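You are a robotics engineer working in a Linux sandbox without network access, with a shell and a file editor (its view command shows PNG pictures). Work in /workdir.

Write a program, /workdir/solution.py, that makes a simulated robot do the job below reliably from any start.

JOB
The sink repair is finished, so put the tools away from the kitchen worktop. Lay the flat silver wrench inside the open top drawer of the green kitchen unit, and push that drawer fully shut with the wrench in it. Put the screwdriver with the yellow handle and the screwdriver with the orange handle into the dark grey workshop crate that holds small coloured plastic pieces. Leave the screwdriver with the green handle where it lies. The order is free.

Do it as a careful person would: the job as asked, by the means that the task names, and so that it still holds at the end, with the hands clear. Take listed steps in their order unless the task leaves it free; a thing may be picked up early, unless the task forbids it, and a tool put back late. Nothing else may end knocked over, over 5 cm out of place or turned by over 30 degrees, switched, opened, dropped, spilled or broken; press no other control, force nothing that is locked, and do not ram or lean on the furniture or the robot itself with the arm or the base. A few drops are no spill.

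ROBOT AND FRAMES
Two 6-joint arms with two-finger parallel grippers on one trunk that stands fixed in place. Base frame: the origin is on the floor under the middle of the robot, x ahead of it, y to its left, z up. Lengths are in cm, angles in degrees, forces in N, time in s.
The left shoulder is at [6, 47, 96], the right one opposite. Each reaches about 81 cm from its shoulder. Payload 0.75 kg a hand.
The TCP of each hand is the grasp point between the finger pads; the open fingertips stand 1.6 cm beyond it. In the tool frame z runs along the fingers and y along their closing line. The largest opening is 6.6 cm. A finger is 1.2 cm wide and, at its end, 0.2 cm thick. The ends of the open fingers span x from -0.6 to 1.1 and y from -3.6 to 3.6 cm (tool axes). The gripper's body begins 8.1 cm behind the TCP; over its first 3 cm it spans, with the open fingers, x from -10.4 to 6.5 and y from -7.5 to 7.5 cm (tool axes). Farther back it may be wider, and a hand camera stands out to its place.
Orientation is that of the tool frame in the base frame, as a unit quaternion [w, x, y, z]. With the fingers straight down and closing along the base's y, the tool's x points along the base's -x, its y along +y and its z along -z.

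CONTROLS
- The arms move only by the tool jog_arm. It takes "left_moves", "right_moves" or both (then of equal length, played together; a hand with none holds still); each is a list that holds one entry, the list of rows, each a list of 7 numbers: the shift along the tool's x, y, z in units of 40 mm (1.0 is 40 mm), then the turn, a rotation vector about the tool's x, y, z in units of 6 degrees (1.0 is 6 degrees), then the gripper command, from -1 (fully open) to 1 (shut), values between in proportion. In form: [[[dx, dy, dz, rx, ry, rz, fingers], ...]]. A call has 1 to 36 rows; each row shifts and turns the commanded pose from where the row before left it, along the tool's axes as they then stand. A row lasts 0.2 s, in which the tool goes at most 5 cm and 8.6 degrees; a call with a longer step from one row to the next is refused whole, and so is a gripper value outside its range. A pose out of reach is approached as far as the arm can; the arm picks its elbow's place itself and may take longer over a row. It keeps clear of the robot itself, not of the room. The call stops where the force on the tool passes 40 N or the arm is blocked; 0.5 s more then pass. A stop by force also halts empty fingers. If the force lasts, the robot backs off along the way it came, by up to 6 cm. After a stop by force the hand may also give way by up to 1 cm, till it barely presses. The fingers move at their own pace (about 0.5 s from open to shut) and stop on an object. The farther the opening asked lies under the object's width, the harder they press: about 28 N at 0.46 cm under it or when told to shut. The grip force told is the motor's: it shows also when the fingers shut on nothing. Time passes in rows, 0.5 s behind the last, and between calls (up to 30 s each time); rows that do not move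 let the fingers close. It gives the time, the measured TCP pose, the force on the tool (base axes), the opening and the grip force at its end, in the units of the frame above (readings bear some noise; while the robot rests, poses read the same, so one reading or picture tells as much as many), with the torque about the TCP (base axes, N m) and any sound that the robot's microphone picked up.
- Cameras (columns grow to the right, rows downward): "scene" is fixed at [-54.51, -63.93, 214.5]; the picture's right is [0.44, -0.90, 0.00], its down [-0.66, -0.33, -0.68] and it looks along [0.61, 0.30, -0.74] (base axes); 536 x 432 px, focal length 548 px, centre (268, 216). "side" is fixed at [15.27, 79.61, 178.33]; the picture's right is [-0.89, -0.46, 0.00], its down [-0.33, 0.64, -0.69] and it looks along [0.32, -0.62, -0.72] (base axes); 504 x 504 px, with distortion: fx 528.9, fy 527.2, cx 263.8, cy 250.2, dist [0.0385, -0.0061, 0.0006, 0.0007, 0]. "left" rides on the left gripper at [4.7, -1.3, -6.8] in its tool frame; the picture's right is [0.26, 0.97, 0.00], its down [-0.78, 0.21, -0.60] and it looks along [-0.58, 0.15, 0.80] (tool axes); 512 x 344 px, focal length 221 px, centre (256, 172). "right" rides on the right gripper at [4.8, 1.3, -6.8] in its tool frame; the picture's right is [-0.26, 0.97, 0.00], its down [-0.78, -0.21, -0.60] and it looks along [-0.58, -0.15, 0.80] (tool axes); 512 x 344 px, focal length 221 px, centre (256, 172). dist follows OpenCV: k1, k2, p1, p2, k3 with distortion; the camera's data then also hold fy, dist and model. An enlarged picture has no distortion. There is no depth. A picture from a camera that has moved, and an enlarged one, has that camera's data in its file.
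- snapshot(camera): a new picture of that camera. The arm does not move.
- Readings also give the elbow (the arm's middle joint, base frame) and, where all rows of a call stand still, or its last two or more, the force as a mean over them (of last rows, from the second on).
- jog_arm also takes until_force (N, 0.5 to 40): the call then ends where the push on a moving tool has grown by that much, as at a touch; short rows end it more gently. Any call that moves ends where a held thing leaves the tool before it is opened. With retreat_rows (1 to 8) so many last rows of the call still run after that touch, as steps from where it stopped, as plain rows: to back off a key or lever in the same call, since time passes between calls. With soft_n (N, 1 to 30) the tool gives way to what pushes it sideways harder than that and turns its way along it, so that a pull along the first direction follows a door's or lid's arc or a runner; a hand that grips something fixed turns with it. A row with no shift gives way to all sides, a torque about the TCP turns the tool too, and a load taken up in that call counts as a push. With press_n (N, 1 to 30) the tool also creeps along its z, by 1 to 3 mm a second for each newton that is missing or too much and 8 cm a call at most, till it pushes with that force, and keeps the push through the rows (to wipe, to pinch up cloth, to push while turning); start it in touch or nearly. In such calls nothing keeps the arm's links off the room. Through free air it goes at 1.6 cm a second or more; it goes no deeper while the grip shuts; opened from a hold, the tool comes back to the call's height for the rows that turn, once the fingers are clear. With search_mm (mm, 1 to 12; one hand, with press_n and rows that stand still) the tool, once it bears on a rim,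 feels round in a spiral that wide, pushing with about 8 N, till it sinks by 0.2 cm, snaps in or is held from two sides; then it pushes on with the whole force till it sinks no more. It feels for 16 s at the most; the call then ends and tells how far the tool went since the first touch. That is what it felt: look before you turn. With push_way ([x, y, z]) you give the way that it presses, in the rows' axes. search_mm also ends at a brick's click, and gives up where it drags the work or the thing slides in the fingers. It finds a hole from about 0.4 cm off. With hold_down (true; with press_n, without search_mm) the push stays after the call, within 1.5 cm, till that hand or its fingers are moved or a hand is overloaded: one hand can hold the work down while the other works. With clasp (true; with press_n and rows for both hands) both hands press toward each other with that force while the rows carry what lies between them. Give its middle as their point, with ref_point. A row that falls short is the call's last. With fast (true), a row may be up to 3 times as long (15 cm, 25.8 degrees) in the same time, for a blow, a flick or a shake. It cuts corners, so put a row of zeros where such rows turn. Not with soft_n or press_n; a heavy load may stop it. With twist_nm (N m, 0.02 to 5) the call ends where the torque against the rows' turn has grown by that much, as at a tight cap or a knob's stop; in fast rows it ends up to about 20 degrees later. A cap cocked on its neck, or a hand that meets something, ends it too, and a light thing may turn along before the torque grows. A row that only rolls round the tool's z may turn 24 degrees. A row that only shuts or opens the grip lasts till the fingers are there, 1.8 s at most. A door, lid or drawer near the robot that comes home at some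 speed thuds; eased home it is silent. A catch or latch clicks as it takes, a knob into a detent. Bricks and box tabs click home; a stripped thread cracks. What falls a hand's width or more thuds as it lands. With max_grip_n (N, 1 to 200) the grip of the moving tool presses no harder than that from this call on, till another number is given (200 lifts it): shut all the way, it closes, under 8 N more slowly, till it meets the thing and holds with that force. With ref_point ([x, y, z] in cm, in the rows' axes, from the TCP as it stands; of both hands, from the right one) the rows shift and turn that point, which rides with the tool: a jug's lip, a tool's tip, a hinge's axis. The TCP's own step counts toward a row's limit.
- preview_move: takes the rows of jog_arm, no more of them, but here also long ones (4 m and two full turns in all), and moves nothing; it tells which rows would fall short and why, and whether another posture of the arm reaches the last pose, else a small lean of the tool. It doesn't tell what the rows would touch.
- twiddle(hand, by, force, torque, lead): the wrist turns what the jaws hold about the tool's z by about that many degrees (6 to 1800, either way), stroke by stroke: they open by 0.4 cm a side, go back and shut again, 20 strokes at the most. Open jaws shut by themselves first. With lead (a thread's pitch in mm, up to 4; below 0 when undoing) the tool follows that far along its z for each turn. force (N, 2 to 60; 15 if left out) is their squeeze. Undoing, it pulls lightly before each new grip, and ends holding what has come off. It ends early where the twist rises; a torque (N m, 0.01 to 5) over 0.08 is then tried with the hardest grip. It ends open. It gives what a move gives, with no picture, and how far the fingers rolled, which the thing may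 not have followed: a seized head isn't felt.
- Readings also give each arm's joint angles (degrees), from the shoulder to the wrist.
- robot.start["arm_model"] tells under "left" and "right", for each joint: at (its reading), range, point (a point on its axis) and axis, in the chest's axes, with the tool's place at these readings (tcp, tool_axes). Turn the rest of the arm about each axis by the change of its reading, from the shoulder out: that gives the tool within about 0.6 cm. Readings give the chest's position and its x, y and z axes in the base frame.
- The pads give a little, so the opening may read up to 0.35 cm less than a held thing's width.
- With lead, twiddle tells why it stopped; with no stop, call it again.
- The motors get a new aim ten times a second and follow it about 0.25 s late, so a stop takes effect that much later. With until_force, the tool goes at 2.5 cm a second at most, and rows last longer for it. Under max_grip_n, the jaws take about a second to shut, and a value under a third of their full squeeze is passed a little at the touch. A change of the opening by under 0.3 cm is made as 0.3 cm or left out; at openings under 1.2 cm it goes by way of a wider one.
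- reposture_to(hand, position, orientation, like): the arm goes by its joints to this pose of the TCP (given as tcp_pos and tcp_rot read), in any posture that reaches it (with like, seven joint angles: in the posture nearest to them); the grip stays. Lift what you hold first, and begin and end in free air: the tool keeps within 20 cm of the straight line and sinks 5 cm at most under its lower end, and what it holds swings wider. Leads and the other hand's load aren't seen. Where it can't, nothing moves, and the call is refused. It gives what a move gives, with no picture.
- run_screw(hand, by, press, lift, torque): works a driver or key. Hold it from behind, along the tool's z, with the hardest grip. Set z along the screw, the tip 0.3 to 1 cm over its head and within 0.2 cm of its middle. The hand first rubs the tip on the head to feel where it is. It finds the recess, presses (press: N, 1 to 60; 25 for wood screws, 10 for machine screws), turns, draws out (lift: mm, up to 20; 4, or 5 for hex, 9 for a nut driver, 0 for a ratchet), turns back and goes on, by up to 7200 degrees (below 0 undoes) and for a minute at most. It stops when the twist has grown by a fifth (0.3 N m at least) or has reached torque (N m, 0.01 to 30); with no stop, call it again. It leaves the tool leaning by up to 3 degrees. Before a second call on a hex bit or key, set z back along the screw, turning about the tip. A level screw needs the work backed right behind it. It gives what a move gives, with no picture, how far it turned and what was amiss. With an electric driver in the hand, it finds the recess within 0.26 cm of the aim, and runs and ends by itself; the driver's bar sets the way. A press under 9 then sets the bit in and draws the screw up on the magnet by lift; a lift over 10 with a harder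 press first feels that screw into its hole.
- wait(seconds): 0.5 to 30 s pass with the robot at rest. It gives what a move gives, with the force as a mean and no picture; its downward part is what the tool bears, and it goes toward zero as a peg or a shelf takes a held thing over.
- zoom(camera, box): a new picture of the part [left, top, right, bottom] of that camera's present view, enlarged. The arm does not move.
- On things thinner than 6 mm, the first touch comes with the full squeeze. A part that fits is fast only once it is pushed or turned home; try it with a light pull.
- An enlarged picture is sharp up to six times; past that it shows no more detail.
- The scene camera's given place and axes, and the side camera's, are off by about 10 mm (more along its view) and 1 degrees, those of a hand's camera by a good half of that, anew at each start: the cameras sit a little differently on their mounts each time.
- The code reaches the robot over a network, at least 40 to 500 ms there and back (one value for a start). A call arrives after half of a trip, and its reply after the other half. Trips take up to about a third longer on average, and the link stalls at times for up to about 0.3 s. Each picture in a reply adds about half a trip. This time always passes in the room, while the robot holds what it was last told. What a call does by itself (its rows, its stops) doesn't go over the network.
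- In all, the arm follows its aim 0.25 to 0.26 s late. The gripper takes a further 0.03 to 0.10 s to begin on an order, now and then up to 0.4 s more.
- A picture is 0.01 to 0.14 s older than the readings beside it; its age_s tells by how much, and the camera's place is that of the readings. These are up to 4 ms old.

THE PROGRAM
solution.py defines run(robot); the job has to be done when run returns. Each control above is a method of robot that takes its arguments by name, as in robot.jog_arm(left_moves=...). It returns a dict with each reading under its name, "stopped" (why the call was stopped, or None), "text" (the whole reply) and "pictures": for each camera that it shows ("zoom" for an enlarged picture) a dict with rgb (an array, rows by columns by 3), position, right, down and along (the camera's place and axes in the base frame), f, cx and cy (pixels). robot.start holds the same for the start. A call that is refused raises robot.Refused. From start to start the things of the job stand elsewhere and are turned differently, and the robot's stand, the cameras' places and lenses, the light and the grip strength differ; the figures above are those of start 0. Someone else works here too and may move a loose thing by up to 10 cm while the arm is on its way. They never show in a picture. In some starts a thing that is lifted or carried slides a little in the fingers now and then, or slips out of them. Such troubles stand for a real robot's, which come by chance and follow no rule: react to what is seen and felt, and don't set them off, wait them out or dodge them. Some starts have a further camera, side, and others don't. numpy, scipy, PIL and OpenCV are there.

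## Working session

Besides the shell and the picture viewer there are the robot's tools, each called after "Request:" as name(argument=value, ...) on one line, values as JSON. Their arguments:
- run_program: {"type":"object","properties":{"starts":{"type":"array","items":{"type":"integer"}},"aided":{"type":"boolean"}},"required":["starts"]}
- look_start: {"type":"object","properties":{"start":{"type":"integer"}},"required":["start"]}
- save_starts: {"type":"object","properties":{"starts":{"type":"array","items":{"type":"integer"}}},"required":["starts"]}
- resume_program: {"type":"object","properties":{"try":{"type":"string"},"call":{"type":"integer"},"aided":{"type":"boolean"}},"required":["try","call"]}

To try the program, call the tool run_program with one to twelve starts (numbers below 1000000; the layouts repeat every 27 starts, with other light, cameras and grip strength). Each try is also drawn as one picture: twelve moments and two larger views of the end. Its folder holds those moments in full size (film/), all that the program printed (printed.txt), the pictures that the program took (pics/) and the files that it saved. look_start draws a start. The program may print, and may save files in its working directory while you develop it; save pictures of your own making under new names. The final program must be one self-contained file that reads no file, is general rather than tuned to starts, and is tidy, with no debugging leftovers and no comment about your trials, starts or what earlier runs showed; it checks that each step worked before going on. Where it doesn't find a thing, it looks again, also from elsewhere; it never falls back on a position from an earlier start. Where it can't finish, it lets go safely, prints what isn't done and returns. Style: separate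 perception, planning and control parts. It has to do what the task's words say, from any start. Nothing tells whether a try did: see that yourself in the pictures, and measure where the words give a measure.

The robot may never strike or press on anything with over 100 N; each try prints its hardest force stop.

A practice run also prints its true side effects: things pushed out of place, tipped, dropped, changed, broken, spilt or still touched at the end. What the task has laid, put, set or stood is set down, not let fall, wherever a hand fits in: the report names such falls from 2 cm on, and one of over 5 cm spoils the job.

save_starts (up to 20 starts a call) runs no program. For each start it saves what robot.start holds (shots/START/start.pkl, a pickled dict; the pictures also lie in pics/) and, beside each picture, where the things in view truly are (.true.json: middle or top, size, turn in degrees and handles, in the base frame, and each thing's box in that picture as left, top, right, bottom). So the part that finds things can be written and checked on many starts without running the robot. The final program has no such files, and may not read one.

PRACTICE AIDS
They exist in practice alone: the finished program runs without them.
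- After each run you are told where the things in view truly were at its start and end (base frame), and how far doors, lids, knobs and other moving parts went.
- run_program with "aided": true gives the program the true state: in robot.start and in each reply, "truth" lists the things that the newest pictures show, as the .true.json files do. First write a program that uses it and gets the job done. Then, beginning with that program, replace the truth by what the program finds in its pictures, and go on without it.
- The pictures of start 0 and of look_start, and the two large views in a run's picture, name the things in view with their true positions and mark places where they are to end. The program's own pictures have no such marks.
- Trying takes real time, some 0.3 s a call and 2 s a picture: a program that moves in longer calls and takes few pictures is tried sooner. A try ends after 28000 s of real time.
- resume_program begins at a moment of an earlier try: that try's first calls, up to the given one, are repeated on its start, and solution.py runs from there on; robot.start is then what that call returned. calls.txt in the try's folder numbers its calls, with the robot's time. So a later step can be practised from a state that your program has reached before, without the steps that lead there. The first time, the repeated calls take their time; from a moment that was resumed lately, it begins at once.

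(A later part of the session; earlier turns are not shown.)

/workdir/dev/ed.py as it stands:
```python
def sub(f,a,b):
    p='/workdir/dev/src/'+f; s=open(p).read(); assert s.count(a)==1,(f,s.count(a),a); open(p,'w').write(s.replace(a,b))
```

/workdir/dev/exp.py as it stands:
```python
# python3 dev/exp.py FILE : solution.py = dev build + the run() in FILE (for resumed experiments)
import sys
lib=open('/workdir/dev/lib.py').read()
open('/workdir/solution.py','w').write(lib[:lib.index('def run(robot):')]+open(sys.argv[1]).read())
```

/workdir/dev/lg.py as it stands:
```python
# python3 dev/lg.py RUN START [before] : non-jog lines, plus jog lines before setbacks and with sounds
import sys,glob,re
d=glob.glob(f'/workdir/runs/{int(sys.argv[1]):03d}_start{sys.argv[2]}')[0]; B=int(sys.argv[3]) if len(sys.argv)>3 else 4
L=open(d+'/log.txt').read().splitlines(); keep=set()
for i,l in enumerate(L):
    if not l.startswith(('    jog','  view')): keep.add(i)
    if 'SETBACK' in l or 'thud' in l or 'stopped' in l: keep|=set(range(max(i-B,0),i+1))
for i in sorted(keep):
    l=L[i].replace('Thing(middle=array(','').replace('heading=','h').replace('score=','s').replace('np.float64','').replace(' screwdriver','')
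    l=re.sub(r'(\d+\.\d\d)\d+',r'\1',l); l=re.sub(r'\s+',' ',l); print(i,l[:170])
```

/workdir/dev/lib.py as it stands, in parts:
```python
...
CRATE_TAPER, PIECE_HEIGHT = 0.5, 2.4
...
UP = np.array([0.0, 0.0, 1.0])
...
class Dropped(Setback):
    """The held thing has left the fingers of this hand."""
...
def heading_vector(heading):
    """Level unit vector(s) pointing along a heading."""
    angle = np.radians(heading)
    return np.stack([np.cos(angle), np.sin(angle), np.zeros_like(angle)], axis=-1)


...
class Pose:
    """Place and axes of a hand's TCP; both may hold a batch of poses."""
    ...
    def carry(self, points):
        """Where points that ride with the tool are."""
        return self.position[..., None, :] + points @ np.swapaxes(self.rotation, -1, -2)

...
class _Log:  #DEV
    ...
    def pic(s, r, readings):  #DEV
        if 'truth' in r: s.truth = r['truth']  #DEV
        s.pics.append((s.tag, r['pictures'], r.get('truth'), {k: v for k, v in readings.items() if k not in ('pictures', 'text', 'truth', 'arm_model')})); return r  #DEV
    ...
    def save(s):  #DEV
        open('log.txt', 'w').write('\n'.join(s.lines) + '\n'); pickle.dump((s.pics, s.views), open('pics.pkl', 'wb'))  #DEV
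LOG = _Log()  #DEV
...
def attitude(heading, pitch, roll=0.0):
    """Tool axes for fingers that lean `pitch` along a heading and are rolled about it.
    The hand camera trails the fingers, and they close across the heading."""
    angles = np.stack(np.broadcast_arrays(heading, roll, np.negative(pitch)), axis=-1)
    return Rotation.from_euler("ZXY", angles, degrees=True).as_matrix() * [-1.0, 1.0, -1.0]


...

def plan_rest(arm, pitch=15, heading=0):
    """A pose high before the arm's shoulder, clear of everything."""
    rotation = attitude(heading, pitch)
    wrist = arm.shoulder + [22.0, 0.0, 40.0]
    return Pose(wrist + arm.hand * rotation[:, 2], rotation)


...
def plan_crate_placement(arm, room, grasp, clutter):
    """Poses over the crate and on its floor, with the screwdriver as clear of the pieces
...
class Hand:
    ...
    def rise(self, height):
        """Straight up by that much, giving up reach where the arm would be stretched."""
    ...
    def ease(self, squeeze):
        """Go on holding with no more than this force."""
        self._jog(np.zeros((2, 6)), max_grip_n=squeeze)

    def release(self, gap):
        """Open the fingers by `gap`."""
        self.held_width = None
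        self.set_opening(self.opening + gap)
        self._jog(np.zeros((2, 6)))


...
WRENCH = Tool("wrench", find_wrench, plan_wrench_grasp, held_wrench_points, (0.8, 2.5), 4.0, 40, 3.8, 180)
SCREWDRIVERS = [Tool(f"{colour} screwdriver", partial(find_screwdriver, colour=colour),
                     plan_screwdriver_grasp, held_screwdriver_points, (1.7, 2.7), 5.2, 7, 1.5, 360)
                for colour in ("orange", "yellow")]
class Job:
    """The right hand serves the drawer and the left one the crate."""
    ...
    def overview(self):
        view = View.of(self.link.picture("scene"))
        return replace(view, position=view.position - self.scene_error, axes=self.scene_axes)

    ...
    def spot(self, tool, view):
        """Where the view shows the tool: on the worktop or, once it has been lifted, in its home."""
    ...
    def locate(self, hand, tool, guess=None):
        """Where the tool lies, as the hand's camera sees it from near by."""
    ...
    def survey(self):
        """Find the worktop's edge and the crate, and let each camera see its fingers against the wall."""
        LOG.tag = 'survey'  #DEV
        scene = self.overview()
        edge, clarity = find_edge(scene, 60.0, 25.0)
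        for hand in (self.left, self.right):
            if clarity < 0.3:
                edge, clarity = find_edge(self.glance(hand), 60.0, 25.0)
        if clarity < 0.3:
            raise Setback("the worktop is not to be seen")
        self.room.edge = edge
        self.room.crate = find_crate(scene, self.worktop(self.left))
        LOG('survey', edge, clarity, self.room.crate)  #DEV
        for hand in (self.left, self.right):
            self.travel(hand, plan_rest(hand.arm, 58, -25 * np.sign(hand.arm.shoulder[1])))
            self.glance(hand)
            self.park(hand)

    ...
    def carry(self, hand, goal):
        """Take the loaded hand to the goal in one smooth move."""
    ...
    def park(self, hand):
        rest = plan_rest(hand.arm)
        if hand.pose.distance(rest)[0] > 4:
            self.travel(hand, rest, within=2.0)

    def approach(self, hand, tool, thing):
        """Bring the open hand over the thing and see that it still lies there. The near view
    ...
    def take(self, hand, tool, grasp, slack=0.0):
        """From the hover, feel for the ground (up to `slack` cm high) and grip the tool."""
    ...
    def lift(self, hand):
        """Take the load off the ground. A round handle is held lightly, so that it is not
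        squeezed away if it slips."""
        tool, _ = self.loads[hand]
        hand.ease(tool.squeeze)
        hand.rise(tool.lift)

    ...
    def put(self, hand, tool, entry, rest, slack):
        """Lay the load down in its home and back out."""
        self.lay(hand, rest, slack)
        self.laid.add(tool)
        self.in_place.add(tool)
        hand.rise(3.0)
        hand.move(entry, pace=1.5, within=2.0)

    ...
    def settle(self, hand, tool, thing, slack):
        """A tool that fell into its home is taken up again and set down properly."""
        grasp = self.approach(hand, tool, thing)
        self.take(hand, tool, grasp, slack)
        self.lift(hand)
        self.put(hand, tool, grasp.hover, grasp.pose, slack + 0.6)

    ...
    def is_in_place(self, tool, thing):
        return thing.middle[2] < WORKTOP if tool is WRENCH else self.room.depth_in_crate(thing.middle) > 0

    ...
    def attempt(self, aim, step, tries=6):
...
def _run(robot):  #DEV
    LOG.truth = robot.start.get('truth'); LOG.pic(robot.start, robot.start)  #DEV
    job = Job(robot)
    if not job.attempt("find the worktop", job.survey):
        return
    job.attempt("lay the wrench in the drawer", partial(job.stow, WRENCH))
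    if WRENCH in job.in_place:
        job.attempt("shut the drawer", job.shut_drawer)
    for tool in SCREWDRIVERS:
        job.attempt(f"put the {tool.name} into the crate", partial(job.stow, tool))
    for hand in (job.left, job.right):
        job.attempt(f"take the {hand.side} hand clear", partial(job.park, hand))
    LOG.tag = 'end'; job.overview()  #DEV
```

```bash
cd /workdir && cat dev/src/10_views.py dev/src/12_finders.py
```

```text
# ======================================================================================
# Perception: cameras
# ======================================================================================

@dataclass
class View:
    """A picture and the camera that took it; `hidden` marks the pixels that fingers cover."""
    rgb: np.ndarray
    position: np.ndarray
    axes: np.ndarray    # columns: right, down, along
    focal: float
    centre: np.ndarray
    hidden: np.ndarray

    @classmethod
    def of(cls, picture):
        axes = np.column_stack([picture[name] for name in ("right", "down", "along")])
        return cls(picture["rgb"], np.array(picture["position"], float),
                   Rotation.from_matrix(axes).as_matrix(), picture["f"],
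                   np.array([picture["cx"], picture["cy"]]) - 0.5,
                   np.zeros(picture["rgb"].shape[:2], bool))

    def pixels(self, points):
        local = (points - self.position) @ self.axes
        return self.centre + self.focal * local[..., :2] / np.maximum(local[..., 2:], 0.01)

    def rays(self, pixels):
        flat = (pixels - self.centre) / self.focal
        return unit(np.concatenate([flat, np.ones_like(flat[..., :1])], axis=-1) @ self.axes.T)

    def sample(self, image, points):
        """The image's values where these points show, and whether they do show."""
        column, row = np.moveaxis(self.pixels(points), -1, 0)
        shown = ndimage.map_coordinates(~self.hidden, [row, column], order=0)
        layers = [ndimage.map_coordinates(layer, [row, column], order=1)
                  for layer in np.moveaxis(np.atleast_3d(image), -1, 0)]
        return np.stack(layers, axis=-1).reshape(row.shape + image.shape[2:]), shown

    def without_crate(self, crate, margin):
        if crate is None:
            return self
        return self.without(crate.to_world(box_corners(CRATE_SIZE + 2 * margin, CRATE_RIM - WORKTOP + margin)))

    def without(self, corners):
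        """This view with the box that has these corners hidden too."""
        points = np.linspace(corners[:, None], corners, 16).reshape(-1, 3)
        points = points[(points - self.position) @ self.axes[:, 2] > 3]
        hidden = np.uint8(self.hidden)
        if len(points):
            cv2.fillConvexPoly(hidden, cv2.convexHull(np.int32(self.pixels(points))), 1)
        return replace(self, hidden=hidden > 0)


def straight_edges(view):
    """For each straight edge in the picture: the normal of its plane through the camera,
    the ray to its middle and its length in pixels."""
    grey = np.uint8(255 * (cv2.cvtColor(view.rgb, cv2.COLOR_RGB2GRAY) / 255) ** 0.7)
    found = cv2.createLineSegmentDetector(cv2.LSD_REFINE_STD, 0.8, 0.6, 1.2).detect(grey)[0]
    ends = np.zeros((0, 2, 2)) if found is None else found.reshape(-1, 2, 2)
    keep = length(ends[:, 1] - ends[:, 0]) > 12
    for share in (0.25, 0.5, 0.75):
        column, row = (share * ends[:, 0] + (1 - share) * ends[:, 1]).T
        keep &= ndimage.map_coordinates(~view.hidden, [row, column], order=0)
    first, last = view.rays(ends[keep, 0]), view.rays(ends[keep, 1])
    return unit(np.cross(first, last)), unit(first + last), length(ends[keep, 1] - ends[keep, 0])


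def levelling_turn(view, doubt):
    """The turn of the camera, of about `doubt` degrees, that lines the picture's straight
    edges up with the axes of the kitchen."""
    normals, middles, lengths = straight_edges(view)
    doubt = np.radians(doubt)
    leverage = np.sqrt(np.clip(1 - middles ** 2, 0.03, 1))
    noise, weight = np.radians(0.25) + 0.35 / lengths, np.minimum(lengths, 80)

    def merit(turns, tolerance):
        turned = normals @ np.swapaxes(Rotation.from_rotvec(turns).as_matrix(), -1, -2)
        misfit = np.abs(turned / leverage).min(-1)
        return (np.exp(-0.5 * (misfit / tolerance) ** 2) @ weight
                - 12 * np.sum(turns ** 2, axis=-1) / doubt ** 2)

    def refine(turn):
        for step in range(12):
            turned = Rotation.from_rotvec(turn).apply(normals)
            axis = np.eye(3)[np.abs(turned / leverage).argmin(-1)] / leverage
            misfit, slope = np.sum(turned * axis, axis=-1), np.cross(turned, axis)
            tolerance = np.hypot(noise, doubt / 4 * 0.6 ** step)
            trust = np.exp(-0.5 * (misfit / tolerance / 1.5) ** 2) / tolerance ** 2
            turn = turn - np.linalg.solve((slope.T * trust) @ slope + np.eye(3) / doubt ** 2,
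                                          slope.T @ (trust * misfit) + turn / doubt ** 2)
        return turn

    trials = np.stack(combinations(*[np.arange(-5, 6) * doubt / 2] * 3), axis=-1)
    order = np.argsort(-merit(trials, np.hypot(noise, doubt / 4)))
    turns = np.array([refine(turn) for turn in trials[order[:6]]])
    return Rotation.from_rotvec(turns[np.argmax(merit(turns, noise))]).as_matrix()


def finger_mask(brightness):
    """The dark patches that reach into a hand camera's picture from its sides and bottom."""
    dark = cv2.GaussianBlur(brightness, (0, 0), 1.0) < 0.45 * np.percentile(brightness, 85)
    labels, _ = ndimage.label(cv2.morphologyEx(np.uint8(dark), cv2.MORPH_OPEN, np.ones((3, 3))))
    rooted = np.concatenate([labels[-1], labels[:, 0], labels[:, -1]])
    return np.isin(labels, rooted[rooted > 0])


class HandCamera:
    """Makes true views of a hand's pictures. What stays dark in all the pictures of the
    open hand is its fingers, and their tips tell how the camera sits on its mount."""

    TIPS = np.array([[0.3, -3.3, FINGERTIP], [0.3, 3.3, FINGERTIP]])

    def __init__(self, picture):
        self.brightest = picture["rgb"].max(-1)
        self.offset = np.zeros(3)   # of the camera from its given place, in tool axes
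        self.plays = []             # the turns found so far, as rotation vectors

    def _calibrate(self, view, hand, fingers):
        pixels = np.argwhere(fingers)[:, ::-1]
        normal, target = 0.01 * np.eye(3), np.zeros(3)
        for tip in self.TIPS:
            expected, root = view.pixels(hand.carry(np.array([tip, tip + [0.0, 0.1 * tip[1], -1.0]])))
            near = pixels[length(pixels - expected) < 55]
            if not len(near):
                return
            ray = view.rays(near[np.argmax(near @ (expected - root))]) @ hand.rotation
            across = np.eye(3) - np.outer(ray, ray)
            normal += across
            target += across @ (tip - (view.position - hand.position) @ hand.rotation)
        offset = np.linalg.solve(normal, target)
        if length(offset) < 2.2:
            self.offset = offset

    def view(self, picture, hand, crate):
        """The open hand's view, and the turn from the tool's axes as read (`hand`) to the true
        ones. The crate, which is not square to the kitchen, has no say in that."""
        view = View.of(picture)
        self.brightest = np.maximum(self.brightest, view.rgb.max(-1))
        fingers = finger_mask(self.brightest)
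        self._calibrate(view, hand, fingers)
        mount = (view.position - hand.position) @ hand.rotation + self.offset
        play = Rotation.from_rotvec(np.median(self.plays or [np.zeros(3)], axis=0)).as_matrix()
        view = replace(view, axes=hand.rotation @ play @ hand.rotation.T @ view.axes,
                       hidden=ndimage.binary_dilation(fingers, iterations=4))
        turn = levelling_turn(view.without_crate(crate, 2.5), 2.0 if self.plays else 3.0)
        tool = turn @ hand.rotation @ play
        self.plays.append(Rotation.from_matrix(hand.rotation.T @ tool).as_rotvec())
        return (replace(view, position=hand.position + SAG + tool @ mount, axes=turn @ view.axes),
                hand.rotation.T @ tool)


# ======================================================================================
# Perception: things
# ======================================================================================

def ramp(value, low, high):
    """0 at `low`, rising to 1 at `high`."""
    return np.clip((value - low) / (high - low), 0.0, 1.0)


def balanced(view):
    """The picture from 0 to 1, without the colour cast of its pale surfaces."""
    rgb = view.rgb.astype(np.float32) / 255
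    most, least = rgb.max(-1), rgb.min(-1)
    pale = (most > 0.4) & (most < 0.98) & (least > 0.68 * most)
    cast = np.median(rgb[pale] / most[pale, None], axis=0) if pale.sum() > 500 else np.ones(3)
    return np.float32(rgb / cast * cast.min())


def darkness(view):
    """A measure in which a surface stands out from another by the same step in any light."""
    return -np.log(view.rgb.mean(-1, dtype=np.float32) + 12)


PAINTS = {  # least and greatest hue, least saturation
    "orange": (8, 36, 0.42), "yellow": (39, 72, 0.42), "green": (78, 175, 0.15), "any": (-9, 369, 0.42)}


def paint(view, colour):
    """For each pixel, how surely it shows this colour."""
    hue, saturation, value = np.moveaxis(cv2.cvtColor(balanced(view), cv2.COLOR_RGB2HSV), -1, 0)
    low, high, weakest = PAINTS[colour]
    return (ramp(hue, low - 3, low + 3) * ramp(hue, high + 3, high - 3)
            * ramp(saturation, weakest - 0.12, weakest + 0.12) * ramp(value, 0.06, 0.12))


def shown_mean(tests, doubt=0.1):
    """Weighted mean of the tests (weight, values, shown) that show in the picture,
    drawn toward zero where few of them do."""
    total = sum(weight * np.sum(values * shown, axis=-1) for weight, values, shown in tests)
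    return total / sum(weight * np.sum(doubt + (1 - doubt) * shown, axis=-1) for weight, _, shown in tests)


def contrast(view, image, points, outward, gaps=(0.12, 0.35)):
    """How much the image falls off across an outline, and where that shows."""
    pixel = length(points - view.position)[..., None] / view.focal
    steps = np.concatenate([outward * np.maximum(gap, 5 * gap * pixel) for gap in gaps], axis=-2)
    points = np.concatenate([points] * len(gaps), axis=-2)
    (inner, shown), (outer, also) = view.sample(image, points - steps), view.sample(image, points + steps)
    return inner - outer, shown & also


def best_fit(score, zone, rise, steps, period, least, promise=None):
    """The place (`rise` over the zone) and heading with the highest score(middles, headings),
    or None if that is under `least`; less is asked of a thing whose heading was known. The search
    starts from a grid with the given shift and turn steps, or from its most promising places."""
    step, turn_step = steps
    x, y = combinations(*map(np.arange, zone.low, zone.high, [step] * 2))
    places = np.stack([x, y, np.full(len(x), zone.height + rise)], axis=-1)
    places = places[zone.holds(places)]
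    if not len(places):
        return None
    if promise is not None:
        places = places[np.argsort(-promise(places))[:600]]
    headings = (np.arange(0, period, turn_step) if zone.heading is None
                else zone.heading + turn_step * np.arange(-2, 3))
    scores = np.array([score(places, np.full(len(places), heading)) for heading in headings])
    fits = []
    for _ in range(6):
        turn, place = np.unravel_index(np.argmax(scores), scores.shape)
        fits.append([*places[place], headings[turn]])
        alike = np.abs(wrap(headings - headings[turn], period)) < 3 * turn_step
        scores[np.ix_(alike, length(places - places[place]) < 4 * step)] = -np.inf
    fits = np.array(fits)
    along, across, turn = combinations(*[[0, -1, 1]] * 3)
    for size in 0.8 ** np.arange(16):
        axis = heading_vector(fits[:, None, 3])
        shifts = size * step * (2 * along[:, None] * axis + across[:, None] * np.cross(UP, axis))
        middles, turned = fits[:, None, :3] + shifts, fits[:, None, 3] + size * turn_step * turn
        scores = score(middles.reshape(-1, 3), turned.ravel()).reshape(turned.shape)
        scores[~zone.holds(middles)] = -np.inf
        best = np.arange(len(fits)), scores.argmax(-1)
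        fits, scores = np.column_stack([middles[best], turned[best]]), scores[best]
    *middle, heading = fits[np.argmax(scores)]
    LOG.best = scores.max()  #DEV
    if scores.max() < (least if zone.heading is None else 0.45):
        return None
    return Thing(np.array(middle), wrap(heading, period), scores.max())


class Rods:
    """Level rods, at a batch of places and headings, as a view would show them.
    Stations count along a rod from its middle, and sides across it."""

    def __init__(self, view, middles, headings):
        self.view, self.middles = view, middles[:, None]
        self.axis = heading_vector(headings)[:, None]
        self.across = unit(np.cross(self.axis, self.middles - view.position))

    def points(self, stations, sides):
        stations, sides = combinations(stations, sides)
        return self.middles + stations[:, None] * self.axis + sides[:, None] * self.across

    def sample(self, image, stations, side=0.0):
        return self.view.sample(image, self.points(stations, [side]))

    def flank(self, image, stations, side):
        return contrast(self.view, image, self.points(stations, [side]), np.sign(side) * self.across)

    def end(self, image, station, sides, radius):
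        sight = unit(self.points([station], [0.0]) - self.view.position)
        outward = np.sign(station) * np.cross(sight, self.across)
        bulge = 0.9 * radius * np.abs(np.sum(sight * self.axis, axis=-1, keepdims=True))
        return contrast(self.view, image, self.points([station], sides) + bulge * outward, outward)


def find_screwdriver(view, zone, colour):
    """Fit the outline of a handle of this colour, its yellow collar and its steel shaft."""
    handle, collar, dark = paint(view, colour), paint(view, "yellow"), darkness(view)
    either = np.maximum(handle, collar)
    half = HANDLE_LENGTH / 2
    neck = -half - COLLAR_LENGTH
    steel = np.linspace(neck - 2, neck - SHAFT_LENGTH + 1, 4)

    def score(middles, headings):
        rods = Rods(view, middles, headings)
        own, own_shown = rods.sample(handle, np.linspace(-2, half - 1, 5))
        (left, _), (core, shown), (right, _) = (rods.sample(dark, steel, side) for side in (-0.8, 0, 0.8))
        tests = [(2.0, 2 * own - 1, own_shown),
                 (2.0, ramp(np.minimum(np.abs(core - left), np.abs(core - right)), 0.03, 0.2), shown),
                 (2.0, *rods.end(handle, half, [-0.3, 0.3], HANDLE_RADIUS)),
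                 (1.5, *rods.end(collar, neck, [-0.3, 0.3], COLLAR_RADIUS))]
        for side in (-1, 1):
            tests += [(1.0, *rods.flank(either, np.linspace(0.3 - half, half - 0.3, 8), side * HANDLE_RADIUS)),
                      (1.0, *rods.flank(collar, [neck + 0.3, neck + 1.3], side * COLLAR_RADIUS))]
        return shown_mean(tests, zone.doubt)

    def promise(middles):
        return np.prod(view.sample(handle, middles), axis=0) * ramp(middles[:, 0] - zone.low[0], -30, 4)

    return best_fit(score, zone, HANDLE_RADIUS, (0.8, 8.0), 360, 0.57, promise)


def find_wrench(view, zone):
    """Fit a grey bar with a head at each end that is darker than the ground on both its sides."""
    dark, grey = darkness(view), 1 - paint(view, "any")
    half = WRENCH_LENGTH / 2
    shank = np.linspace(2.5 - half, half - 2.5, 9)
    heads = np.array([-1, 1]) * (half - WRENCH_HEAD / 2)

    def ridge(rods, stations, sides=(-0.5, 0, 0.5)):
        (left, shown), (right, also) = (rods.sample(dark, stations, sign * (sides[-1] + 1.1)) for sign in (-1, 1))
        core = np.mean([rods.sample(dark, stations, side)[0] for side in sides], axis=0)
        step = core - np.maximum(left, right) - 0.5 * np.abs(left - right)
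        return ramp(step, 0.0, 0.2) * ramp(step, 1.3, 0.9) * rods.sample(grey, stations)[0], shown & also

    def score(middles, headings):
        rods = Rods(view, middles, headings)
        beyond, beyond_shown = ridge(rods, [-half - 2.5, -half - 1, half + 1, half + 2.5])
        outline = []
        for side in (-1, 1):
            outline += [(0.5, *rods.flank(dark, shank, side * WRENCH_WIDTH / 2)),
                        (0.7, *rods.flank(dark, heads, side * WRENCH_HEAD / 2)),
                        (0.7, *rods.end(dark, side * half, [-0.7, 0.7], WRENCH_THICKNESS / 2))]
        tests = [(weight, np.tanh(step / 0.3), shown) for weight, step, shown in outline]
        tests += [(3.0, *ridge(rods, shank)), (4.0, *ridge(rods, heads, (-0.85, 0.85)))]
        return shown_mean(tests, zone.doubt) - 0.25 * np.mean(beyond * beyond_shown, axis=-1)

    def promise(middles):
        return np.max([np.prod(ridge(Rods(view, middles, np.full(len(middles), heading)), [-1.5, 0, 1.5]),
                               axis=0).sum(-1) for heading in np.arange(0.0, 180, 22.5)], axis=0)

    return best_fit(score, zone, WRENCH_THICKNESS / 2, (0.7, 5.0), 180, 0.64, promise)


def silhouette_contrast(view, image, corners, gaps):
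    """For a batch of boxes, how the image falls off round each one's outline, and where that shows.
    A wall that faces the camera adds its foot to the outline, and any other its top."""
    top, foot = corners[:, :4], corners[:, 4:]
    next_top, next_foot = np.roll(top, -1, axis=1), np.roll(foot, -1, axis=1)
    facing = np.sum(np.cross(foot - top, next_top - top) * (view.position - top), axis=-1, keepdims=True) > 0
    first, last = np.where(facing, foot, top), np.where(facing, next_foot, next_top)
    stroke = np.repeat(np.arange(8), [8] * 4 + [3] * 4)
    share = np.concatenate([np.linspace(0.08, 0.92, 8)] * 4 + [[0.2, 0.5, 0.8]] * 4)[:, None]
    first, last = np.hstack([first, last])[:, stroke], np.hstack([last, np.roll(first, -1, axis=1)])[:, stroke]
    points = first + share * (last - first)
    outward = unit(np.cross(points - view.position, last - first + 1e-6))
    step, shown = contrast(view, image, points, outward, gaps)
    return step, shown & np.tile(length(last - first) > 1, len(gaps))


def find_crate(view, zone):
    """Fit the outline and the light rim of a dark, bluish grey box with coloured pieces in it."""
    dark = darkness(view)
    red, _, blue = np.moveaxis(np.log(view.rgb + np.float32(12)), -1, 0)
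    plastic = dark + 4 * cv2.GaussianBlur(np.clip(blue - red, -0.3, 0.3), (0, 0), 1.0)
    glint = ramp(cv2.morphologyEx(dark, cv2.MORPH_BLACKHAT, np.ones((5, 5))), 0.02, 0.14)
    glint = cv2.GaussianBlur(glint, (0, 0), 0.7) - cv2.GaussianBlur(glint, (0, 0), 4.0)
    coloured = cv2.GaussianBlur(paint(view, "any"), (0, 0), 3.0)
    floor = box_points(*np.outer(CRATE_SIZE, np.linspace(-0.35, 0.35, 5)), [PIECE_HEIGHT])
    top = box_corners(CRATE_SIZE - 0.5, CRATE_RIM - WORKTOP)[:4]
    rim = np.linspace(top, np.roll(top, 1, axis=0), 12)[1:-1].reshape(-1, 3)

    def score(middles, headings):
        step, shown = silhouette_contrast(view, plastic, placed(CRATE_CORNERS, middles, headings), (0.2, 0.6, 1.4))
        outline = shown_mean([(1.0, np.tanh(step / 0.5), shown)], doubt=0.25)
        light, pieces = (shown_mean([(1.0, *view.sample(image, placed(points, middles, headings)))])
                         for image, points in ((glint, rim), (coloured, floor)))
        return (outline + 0.8 * light) * ramp(pieces, -0.02, 0.04)

    return best_fit(score, zone, 0.0, (2.0, 6.0), 180, 0.62)


def find_drawer(view, zone):
    """Fit the green top of a drawer's front and the colourless box behind it."""
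    green = cv2.GaussianBlur(paint(view, "green"), (0, 0), 0.7)
    plain = 1 - np.maximum(green, paint(view, "any"))
    pale = plain * ramp(view.rgb.min(-1) / np.percentile(view.rgb.min(-1), 90), 0.25, 0.45)
    half, aside = DRAWER_WIDTH / 2, np.array([0.0, 1.0, 0.0])
    stations = np.linspace(-0.9, 0.9, 12) * half
    floor = box_points([10.0, 13.0], 0.7 * stations, [DRAWER_FLOOR - DRAWER_TOP])
    ends = box_points([PANEL / 2], [-half, half], [0.0])
    sides = box_points(np.arange(6.0, 24, 3), [2 - half, half - 2], [-2.0])

    def score(middles, _):
        def outline(image, points, outward, gaps):
            return shown_mean([(1.0, *contrast(view, image, middles[:, None] + points, outward, gaps))], doubt=0.5)

        return shown_mean([(1.0, *view.sample(pale, middles[:, None] + floor))]) * (
            outline(green, box_points([PANEL], stations, [0.0]), AHEAD, (0.2, 0.6, 1.2))
            * (1 + 0.4 * outline(green, ends, np.sign(ends) * aside, (0.7, 1.5, 3.0))
               + 0.6 * outline(plain, sides, np.sign(sides) * aside, (0.7, 1.5, 3.0))))

    front = best_fit(score, replace(zone, heading=0.0), 0.0, (1.2, 1.0), 360, 0.45)
    return front and Drawer(*front.middle[:2])


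def find_edge(view, near, reach):
    """The x of the worktop's front edge, and how clearly it shows: the worktop's top is paler
    than its front, and that than the unit."""
    dark = darkness(view)
    x, y = np.meshgrid(np.arange(near - reach, near + reach, 0.1), np.arange(-100.0, 100), indexing="ij")
    tests = []
    for below, full in ((0.0, 0.2), (SLAB, 0.5)):
        points = np.stack([x, y, WORKTOP - below * (x > view.position[0])], axis=-1)
        step, shown = contrast(view, dark, points, AHEAD, gaps=(0.2, 0.5))
        tests.append((1.0, np.tanh(step / full), shown))
    scores = shown_mean(tests, doubt=0.03)
    return x[np.argmax(scores), 0], scores.max()


class Clutter:
    """How surely each place on the crate's floor is taken; 0.5 where no view shows it."""

    CELL = 0.25

    def __init__(self, *sightings):
        """Each sighting is a view and the crate as it shows there; the later ones prevail."""
        along, across = np.meshgrid(*[np.arange(-size / 2, size / 2, self.CELL) for size in CRATE_SIZE], indexing="ij")
        self.map = np.full(along.shape, 0.5)
        for view, crate in sightings:
            points = crate.to_world(np.stack([along, across, np.full(along.shape, 1.5)], axis=-1))
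            sight = view.position - points
            at_rim = crate.to_own(points + sight * (CRATE_RIM - points[..., 2:]) / sight[..., 2:])
            dark, shown = view.sample(darkness(view), points)
            odd = np.abs(dark - ndimage.median_filter(dark, 25))
            taken = np.maximum(view.sample(paint(view, "any"), points)[0], ramp(odd, 0.08, 0.2))
            shown &= (np.abs(at_rim[..., :2]) < CRATE_SIZE / 2 - 1).all(-1)
            self.map[shown] = ramp(ndimage.gaussian_filter(taken, 2), 0.15, 0.5)[shown]

    def at(self, own_points):
        cells = (own_points[..., :2] + CRATE_SIZE / 2) / self.CELL
        return ndimage.map_coordinates(self.map, np.moveaxis(cells, -1, 0), order=0, cval=1.0)
```

```bash
cd /workdir && rm -f dev/g.png && python3 dev/pv.py 24/112:20,21,22,25,26,27 && python3 -c "
import cv2;i=cv2.imread('dev/g.png');print(i.shape)"
```

```text
(864, 1608, 3)
```

View /workdir/dev/g.png

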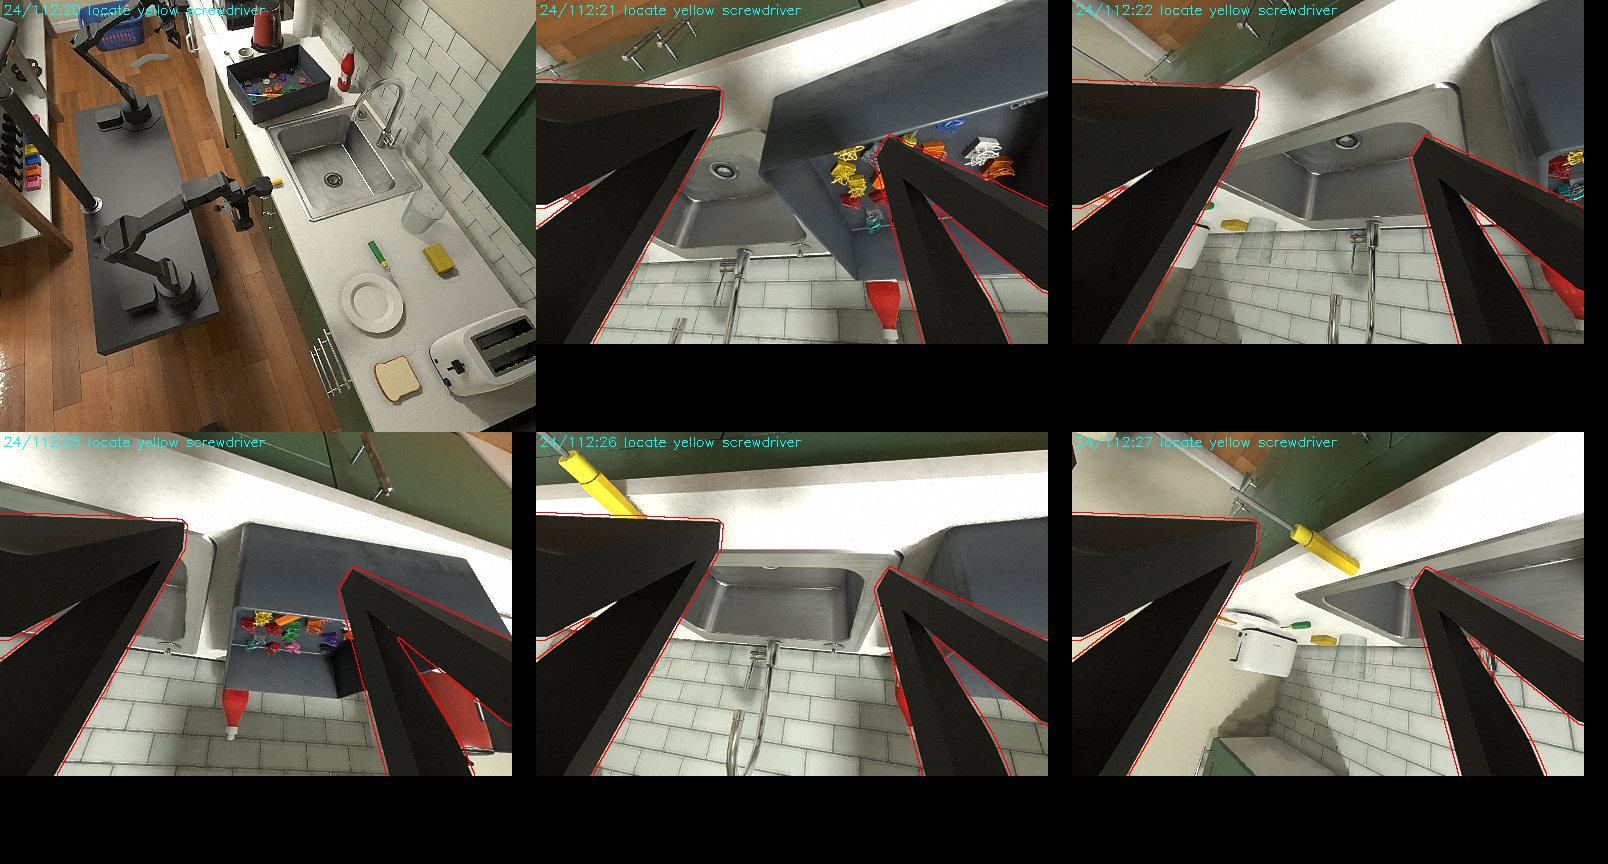

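```bash
cd /workdir && cp -r dev/src dev/src_v2 && cat > dev/e1.py <<'EOF'
import sys; sys.path.insert(0,'/workdir/dev')
from ed import sub
sub('20_planning.py','''def plan_rest(arm, pitch=15, heading=0):
    """A pose high before the arm's shoulder, clear of everything."""
    rotation = attitude(heading, pitch)
    wrist = arm.shoulder + [22.0, 0.0, 40.0]
    return Pose(wrist + arm.hand * rotation[:, 2], rotation)
''','''def plan_rest(arm, swing=50, heading=50, pitch=15):
    """A pose high over the arm's shoulder, clear of everything. The arm's swing and the hand's
    heading count outward, away from the other arm and from the scene camera's view of the work."""
    outward = np.sign(arm.shoulder[1])
    rotation = attitude(outward * heading, pitch)
    wrist = arm.shoulder + 22.0 * heading_vector(outward * swing) + 40.0 * UP
    return Pose(wrist + arm.hand * rotation[:, 2], rotation)
''')
sub('40_job.py','''plan_rest(hand.arm, 58, -25 * np.sign(hand.arm.shoulder[1])))''','''plan_rest(hand.arm, swing=0, heading=-25, pitch=58))''')
sub('40_job.py','''        scene = self.overview()
        thing = self.locate(hand, tool, self.spot(tool, scene))
        if self.is_in_place(tool, thing):
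            return self.settle(hand, tool, thing, 1.5)
''','''        scene = self.overview()
        try:
            thing = self.locate(hand, tool, self.spot(tool, scene))
        except Missing:
            self.park(hand)
            thing = self.locate(self.right, tool)
            self.park(self.right)
        if self.is_in_place(tool, thing):
            return self.settle(hand, tool, thing, 1.5)
''')
EOF
python3 dev/e1.py && python3 dev/build.py dev/lib.py && cat > dev/x_drop.py <<'EOF'
def run(robot):
    LOG.truth = None; LOG.pic(robot.start, robot.start)
    try: _run(robot)
    finally: LOG.save()
def _run(robot):
    job = Job(robot)
    done=set(); put=job.put
    def put2(hand, tool, entry, rest, slack):
        if tool not in done and tool is not SCREWDRIVERS[1]:
            done.add(tool); w=hand.held_width; hand.release(1.5); raise Dropped(hand)
        return put(hand, tool, entry, rest, slack)
    job.put=put2
    job.attempt("find the worktop", job.survey)
    job.attempt("lay the wrench in the drawer", partial(job.stow, WRENCH))
    if WRENCH in job.in_place:
        job.attempt("shut the drawer", job.shut_drawer)
    for tool in SCREWDRIVERS:
        job.attempt(f"put the {tool.name} into the crate", partial(job.stow, tool))
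    for hand in (job.left, job.right):
        job.attempt(f"take the {hand.side} hand clear", partial(job.park, hand))
EOF
python3 dev/exp.py dev/x_drop.py && grep -n "plan_rest" dev/src/*.py
```

```text
1811 lines
dev/src/20_planning.py:224:def plan_rest(arm, swing=50, heading=50, pitch=15):
dev/src/40_job.py:153:            self.travel(hand, plan_rest(hand.arm, swing=0, heading=-25, pitch=58))
dev/src/40_job.py:245:        rest = plan_rest(hand.arm)
```

Request:
run_program(starts=[4,13,23], aided=true)

```text
start 4: the program ran to its end; ended at 362 s after 245 calls; force stops 0; side effects: driver was dropped, not set down; screwdriver was let fall 13 cm into its place; picture: runs/026_start4/film.png
truly, at the start (base frame, cm): ten millimeter wrench middle [61.7, -53.7, 91.3], turned 160.0 degrees; top kitchen unit drawer inside top [49.8, -87.9, 76.8], turned -90.0 degrees; top kitchen unit drawer middle [43.2, -87.9, 78.7], slid to 32.0 (shut 0.0, open 47.5); screwdriver middle [47.0, -20.3, 92.1], turned 82.0 degrees; scrap crate middle [73.5, 31.8, 97.0], turned 7.0 degrees; screwdriver middle [47.0, 0.7, 92.1], turned 82.0 degrees; failed print middle [58.5, 36.4, 92.6], turned 90.0 degrees; mug middle [65.0, 56.8, 95.7], turned 90.0 degrees; failed print middle [60.2, 29.9, 92.6], turned 168.0 degrees; failed print middle [63.0, 34.4, 92.6], turned 11.0 degrees; teaspoon middle [59.5, 65.0, 91.7], turned 100.0 degrees
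truly, at the end (base frame, cm): ten millimeter wrench middle [71.1, -80.8, 77.0], turned 8.0 degrees; top kitchen unit drawer middle [75.2, -87.9, 78.7], slid to 0.0 (shut 0.0, open 47.5); screwdriver middle [64.1, 29.3, 94.6], turned -50.0 degrees; scrap crate middle [73.4, 31.8, 97.0], turned 8.0 degrees; screwdriver middle [65.1, 36.5, 93.4], turned -38.0 degrees; teaspoon middle [59.5, 65.0, 91.7], turned 100.0 degrees
truly, parts that move: top kitchen unit drawer slides from 0 (shut) to 475 (open) mm: 320 at the start, -0 to 320 on the way, 0 at the end; toaster browning dial turns from 0 (shut) to 250 (open) degrees: 100 at the start, 100 to 100 on the way, 100 at the end; second kitchen unit drawer slides from 0 (shut) to 475 (open) mm: 0 at the start, 0 to 0 on the way, 0 at the end; third kitchen unit drawer slides from 0 (shut) to 475 (open) mm: 0 at the start, 0 to 0 on the way, 0 at the end
While trying to lay the wrench in the drawer: it slipped out of the fingers.
While trying to put the orange screwdriver into the crate: it slipped out of the fingers.

start 13: the program ran to its end; ended at 510 s after 328 calls; force stops 1, the hardest at 40 N; side effects: driver was dropped, not set down; screwdriver was let fall 16 cm into its place; picture: runs/026_start13/film.png
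truly, at the start (base frame, cm): ten millimeter wrench middle [66.6, -37.9, 91.3], turned -74.0 degrees; top kitchen unit drawer inside top [54.8, -72.8, 76.8], turned -90.0 degrees; top kitchen unit drawer middle [48.2, -72.8, 78.7], slid to 32.0 (shut 0.0, open 47.5); screwdriver middle [52.0, -5.3, 92.1], turned 82.0 degrees; scrap crate middle [74.7, 48.7, 97.0], turned 1.0 degrees; screwdriver middle [52.0, 15.7, 92.1], turned 82.0 degrees; failed print middle [61.3, 48.3, 92.6], turned 161.0 degrees; failed print middle [60.3, 55.0, 92.6], turned 84.0 degrees; failed print middle [60.7, 39.2, 92.6], turned 80.0 degrees; failed print middle [59.2, 59.7, 92.6], turned -3.0 degrees; failed print middle [64.5, 52.4, 92.6], turned 5.0 degrees; failed print middle [65.4, 40.3, 92.6], turned -40.0 degrees; failed print middle [64.0, 60.0, 92.6], turned 164.0 degrees
truly, at the end (base frame, cm): ten millimeter wrench middle [77.3, -60.5, 77.0], turned -153.0 degrees; top kitchen unit drawer middle [80.2, -72.8, 78.7], slid to 0.0 (shut 0.0, open 47.5); screwdriver middle [68.4, 46.0, 93.5], turned -112.0 degrees; scrap crate middle [74.7, 48.7, 97.0], turned 1.0 degrees; screwdriver middle [66.4, 50.0, 92.6], turned -107.0 degrees; failed print middle [59.2, 59.7, 92.6], turned -3.0 degrees
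truly, parts that move: top kitchen unit drawer slides from 0 (shut) to 475 (open) mm: 320 at the start, 0 to 320.1 on the way, 0 at the end; toaster browning dial turns from 0 (shut) to 250 (open) degrees: 100 at the start, 100 to 100 on the way, 100 at the end; second kitchen unit drawer slides from 0 (shut) to 475 (open) mm: 0 at the start, 0 to 0 on the way, 0 at the end; toaster lever slides from 0 (shut) to 76 (open) mm: -0 at the start, -0 to -0 on the way, -0 at the end; third kitchen unit drawer slides from 0 (shut) to 475 (open) mm: 0 at the start, 0 to 0 on the way, 0 at the end
While trying to lay the wrench in the drawer: it slipped out of the fingers.
While trying to put the orange screwdriver into the crate: it slipped out of the fingers.
While trying to put the orange screwdriver into the crate: the fingers missed the orange screwdriver.
While trying to put the orange screwdriver into the crate: the fingers missed the orange screwdriver.
While trying to put the orange screwdriver into the crate: the fingers missed the orange screwdriver.
While trying to put the orange screwdriver into the crate: the fingers missed the orange screwdriver.
While trying to put the orange screwdriver into the crate: the fingers missed the orange screwdriver.
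Not done: put the orange screwdriver into the crate.

start 23: the program ran to its end; ended at 347 s after 235 calls; force stops 1, the hardest at 40 N; side effects: driver was dropped, not set down; screwdriver was let fall 15 cm into its place; picture: runs/026_start23/film.png
truly, at the start (base frame, cm): ten millimeter wrench middle [68.0, -23.9, 91.3], turned 88.0 degrees; top kitchen unit drawer inside top [54.8, -62.9, 76.8], turned -90.0 degrees; top kitchen unit drawer middle [48.2, -62.9, 78.7], slid to 32.0 (shut 0.0, open 47.5); screwdriver middle [52.0, 4.7, 92.1], turned 82.0 degrees; scrap crate middle [78.4, 49.4, 97.2], turned 178.0 degrees; screwdriver middle [52.0, 25.7, 92.1], turned 82.0 degrees; failed print middle [62.2, 53.2, 92.8], turned 151.0 degrees; failed print middle [63.7, 48.5, 92.8], turned 50.0 degrees; failed print middle [62.6, 58.6, 92.7], turned 1.0 degrees; failed print middle [65.1, 39.9, 92.9], turned 120.0 degrees
truly, at the end (base frame, cm): ten millimeter wrench middle [75.1, -55.5, 77.0], turned -2.0 degrees; top kitchen unit drawer middle [80.2, -62.9, 78.7], slid to 0.0 (shut 0.0, open 47.5); screwdriver middle [69.7, 49.0, 93.8], turned 164.0 degrees; scrap crate middle [78.3, 49.4, 97.2], turned 178.0 degrees; screwdriver middle [71.5, 42.8, 92.8], turned 69.0 degrees
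truly, parts that move: top kitchen unit drawer slides from 0 (shut) to 475 (open) mm: 320 at the start, 0 to 321 on the way, 0 at the end; toaster cancel button slides from 0 (shut) to 2 (open) mm: -0 at the start, -0 to -0 on the way, -0 at the end; toaster browning dial turns from 0 (shut) to 250 (open) degrees: 100 at the start, 100 to 100 on the way, 100 at the end; second kitchen unit drawer slides from 0 (shut) to 475 (open) mm: 0 at the start, 0 to 0 on the way, 0 at the end; toaster lever slides from 0 (shut) to 76 (open) mm: -0 at the start, -0 to -0 on the way, -0 at the end; third kitchen unit drawer slides from 0 (shut) to 475 (open) mm: 0 at the start, 0 to 0 on the way, 0 at the end
While trying to lay the wrench in the drawer: it slipped out of the fingers.
While trying to put the orange screwdriver into the crate: it slipped out of the fingers.
While trying to put the orange screwdriver into the crate: it slipped out of the fingers.
```

```bash
cd /workdir && for s in 4 23 13; do echo "#### $s"; python3 dev/lg.py 26 $s 0 | awk '/SETBACK it slipped/{n++} n>=2' | awk '/put the yellow/{exit} {print}' | grep -v -E "twin|scene error|hand crate" | cut -c1-150 | head -24; done
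```

```text
#### 4
150 SETBACK it slipped out of the fingers
151 ===== put the orange into the crate
156 search orange [69.05 31.44 93.78] [67.72, 32.72, 93.78]), h(-48.0), s(0.69)) 0.69
157 grasp orange [67.72, 32.72, 93.78]), h(-48.0), s(0.69)) pitch 21.00 skew 8.00 cost 4.98 [67.11 33.22 94.53]
160 hover saw [69.78, 32.26, 92.08]), h(-42.87), s(0.62)) [ 1.73 1.23 -1.7 ] 0.62
166 touch [ 0.22 -0.01 2.18]
169 grip 1.89
176 laid [ 0.48 -0.14 2.54]
184 check [68.75, 33.3 , 93.7 ]), h(-38.28), s1.0) [68.3 , 33.95, 93.78]), h(-36.94), s(0.63)) 0.63
#### 23
149 SETBACK it slipped out of the fingers
150 ===== put the orange into the crate
155 search orange [76.87 40.37 93.78] [75.72, 40.37, 93.78]), h(-4.06), s(0.74)) 0.74
156 grasp orange [75.72, 40.37, 93.78]), h(-4.06), s(0.74)) pitch 42.00 skew -12.00 cost 5.54 [73.98 40.86 94.57]
160 hover saw [77.2 , 40.29, 92.08]), h(-3.99), s(0.67)) [ 1.48 0.02 -1.7 ] 0.67
169 touch [0.41 0.07 1.21]
172 grip 2.05
177  jog 214.60 l 2 [74.26, 40.96, 96.49] F [2.5, 0.2, 1.2] w 0.00 g0 res 2.4 ['stopped in row 2 (left hand): the held thing left the tool; the comman
178 SETBACK it slipped out of the fingers
182 ===== put the orange into the crate
188 search orange [76.84 40.5 93.78] [76.32, 40.6 , 93.78]), h(-9.29), s(0.72)) 0.73
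189 grasp orange [76.32, 40.6 , 93.78]), h(-9.29), s(0.72)) pitch 42.00 skew -8.00 cost 5.22 [74.6 41.19 94.57]
194 hover saw [77.28, 40.28, 92.08]), h(-10.17), s(0.67)) [ 0.99 -0.16 -1.7 ] 0.67
202 touch [0.27 0.21 0.81]
205 grip 2.13
219 laid [0.46 0.15 0.52]
229 check [76.75, 40.4 , 92.69]), h(-22.14), s1.0) [76.75, 40.59, 93.78]), h(-21.45), s(0.78)) 0.79
#### 13
151 SETBACK it slipped out of the fingers
152 ===== put the orange into the crate
157 search orange [70.58 49.11 93.78] [69.7 , 48.1 , 93.78]), h(-16.55), s(0.58)) 0.58
158 grasp orange [69.7 , 48.1 , 93.78]), h(-16.55), s(0.58)) pitch 33.00 skew 0.00 cost 0.43 [68.57 48.44 94.37]
162 hover saw [71.95, 47.66, 92.08]), h(-16.99), s(0.60)) [ 2.28 0.22 -1.7 ] 0.60
170 touch [0.4 0.14 2.1 ]
173 SETBACK the fingers missed the orange
179 ===== put the orange into the crate
185 search orange [70.44 49.74 93.78] [69.6 , 48.92, 93.78]), h(-19.65), s(0.60)) 0.61
186 grasp orange [69.6 , 48.92, 93.78]), h(-19.65), s(0.60)) pitch 36.00 skew -4.00 cost 0.40 [68.47 49.36 94.35]
190 hover saw [71.85, 48.11, 92.08]), h(-20.35), s(0.72)) [ 2.4 -0. -1.7] 0.73
197 touch [0.16 0.25 1.73]
200 SETBACK the fingers missed the orange
204 ===== put the orange into the crate
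210 search orange [70.54 50.08 93.78] [71.19, 48.69, 93.78]), h(-19.96), s(0.62)) 0.62
211 grasp orange [71.19, 48.69, 93.78]), h(-19.96), s(0.62)) pitch 39.00 skew 0.00 cost 0.01 [69.75 49.22 94.32]
216 hover saw [71.85, 48.56, 92.08]), h(-20.92), s(0.71)) [ 0.67 0.1 -1.7 ] 0.72
223 touch [0.31 0.07 2.17]
226 SETBACK the fingers missed the orange
231 ===== put the orange into the crate
237 search orange [70.26 48.78 93.78] [70.76, 47.34, 93.78]), h(-17.69), s(0.65)) 0.66
238 grasp orange [70.76, 47.34, 93.78]), h(-17.69), s(0.65)) pitch 39.00 skew 0.00 cost 0.01 [69.3 47.81 94.32]
243 hover saw [71.19, 47.38, 92.08]), h(-18.84), s(0.71)) [ 0.4 0.17 -1.7 ] 0.72
251 touch [ 0.5 -0.01 2.21]
```

```bash
cd /workdir && cat > dev/x_drop2.py <<'EOF'
def run(robot):
    LOG.truth = None; LOG.pic(robot.start, robot.start)
    try: _run(robot)
    finally: LOG.save()
def _run(robot):
    job = Job(robot)
    done=set(); put=job.put
    def put2(hand, tool, entry, rest, slack):
        if tool not in done:
            done.add(tool); hand.release(1.5); raise Dropped(hand)
        return put(hand, tool, entry, rest, slack)
    job.put=put2
    def settle(hand, tool, thing, slack):
        grasp = job.approach(hand, tool, thing)
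        job.take(hand, tool, grasp, slack)
        job.lift(hand)
        entry, rest = plan_crate_placement(hand.arm, job.room, grasp, job.clutter)
        hand.rise(4.0)
        job.carry(hand, entry)
        hand.ease(7); hand.ease(7)
        job.put(hand, tool, entry, rest, PIECE_HEIGHT)
    job.settle=settle
    job.attempt("find the worktop", job.survey)
    tool=SCREWDRIVERS[0]
    job.attempt(f"put the {tool.name} into the crate", partial(job.stow, tool), tries=4)
    for hand in (job.left, job.right):
        job.attempt(f"take the {hand.side} hand clear", partial(job.park, hand))
EOF
python3 dev/exp.py dev/x_drop2.py
```

```text
(no output)
```

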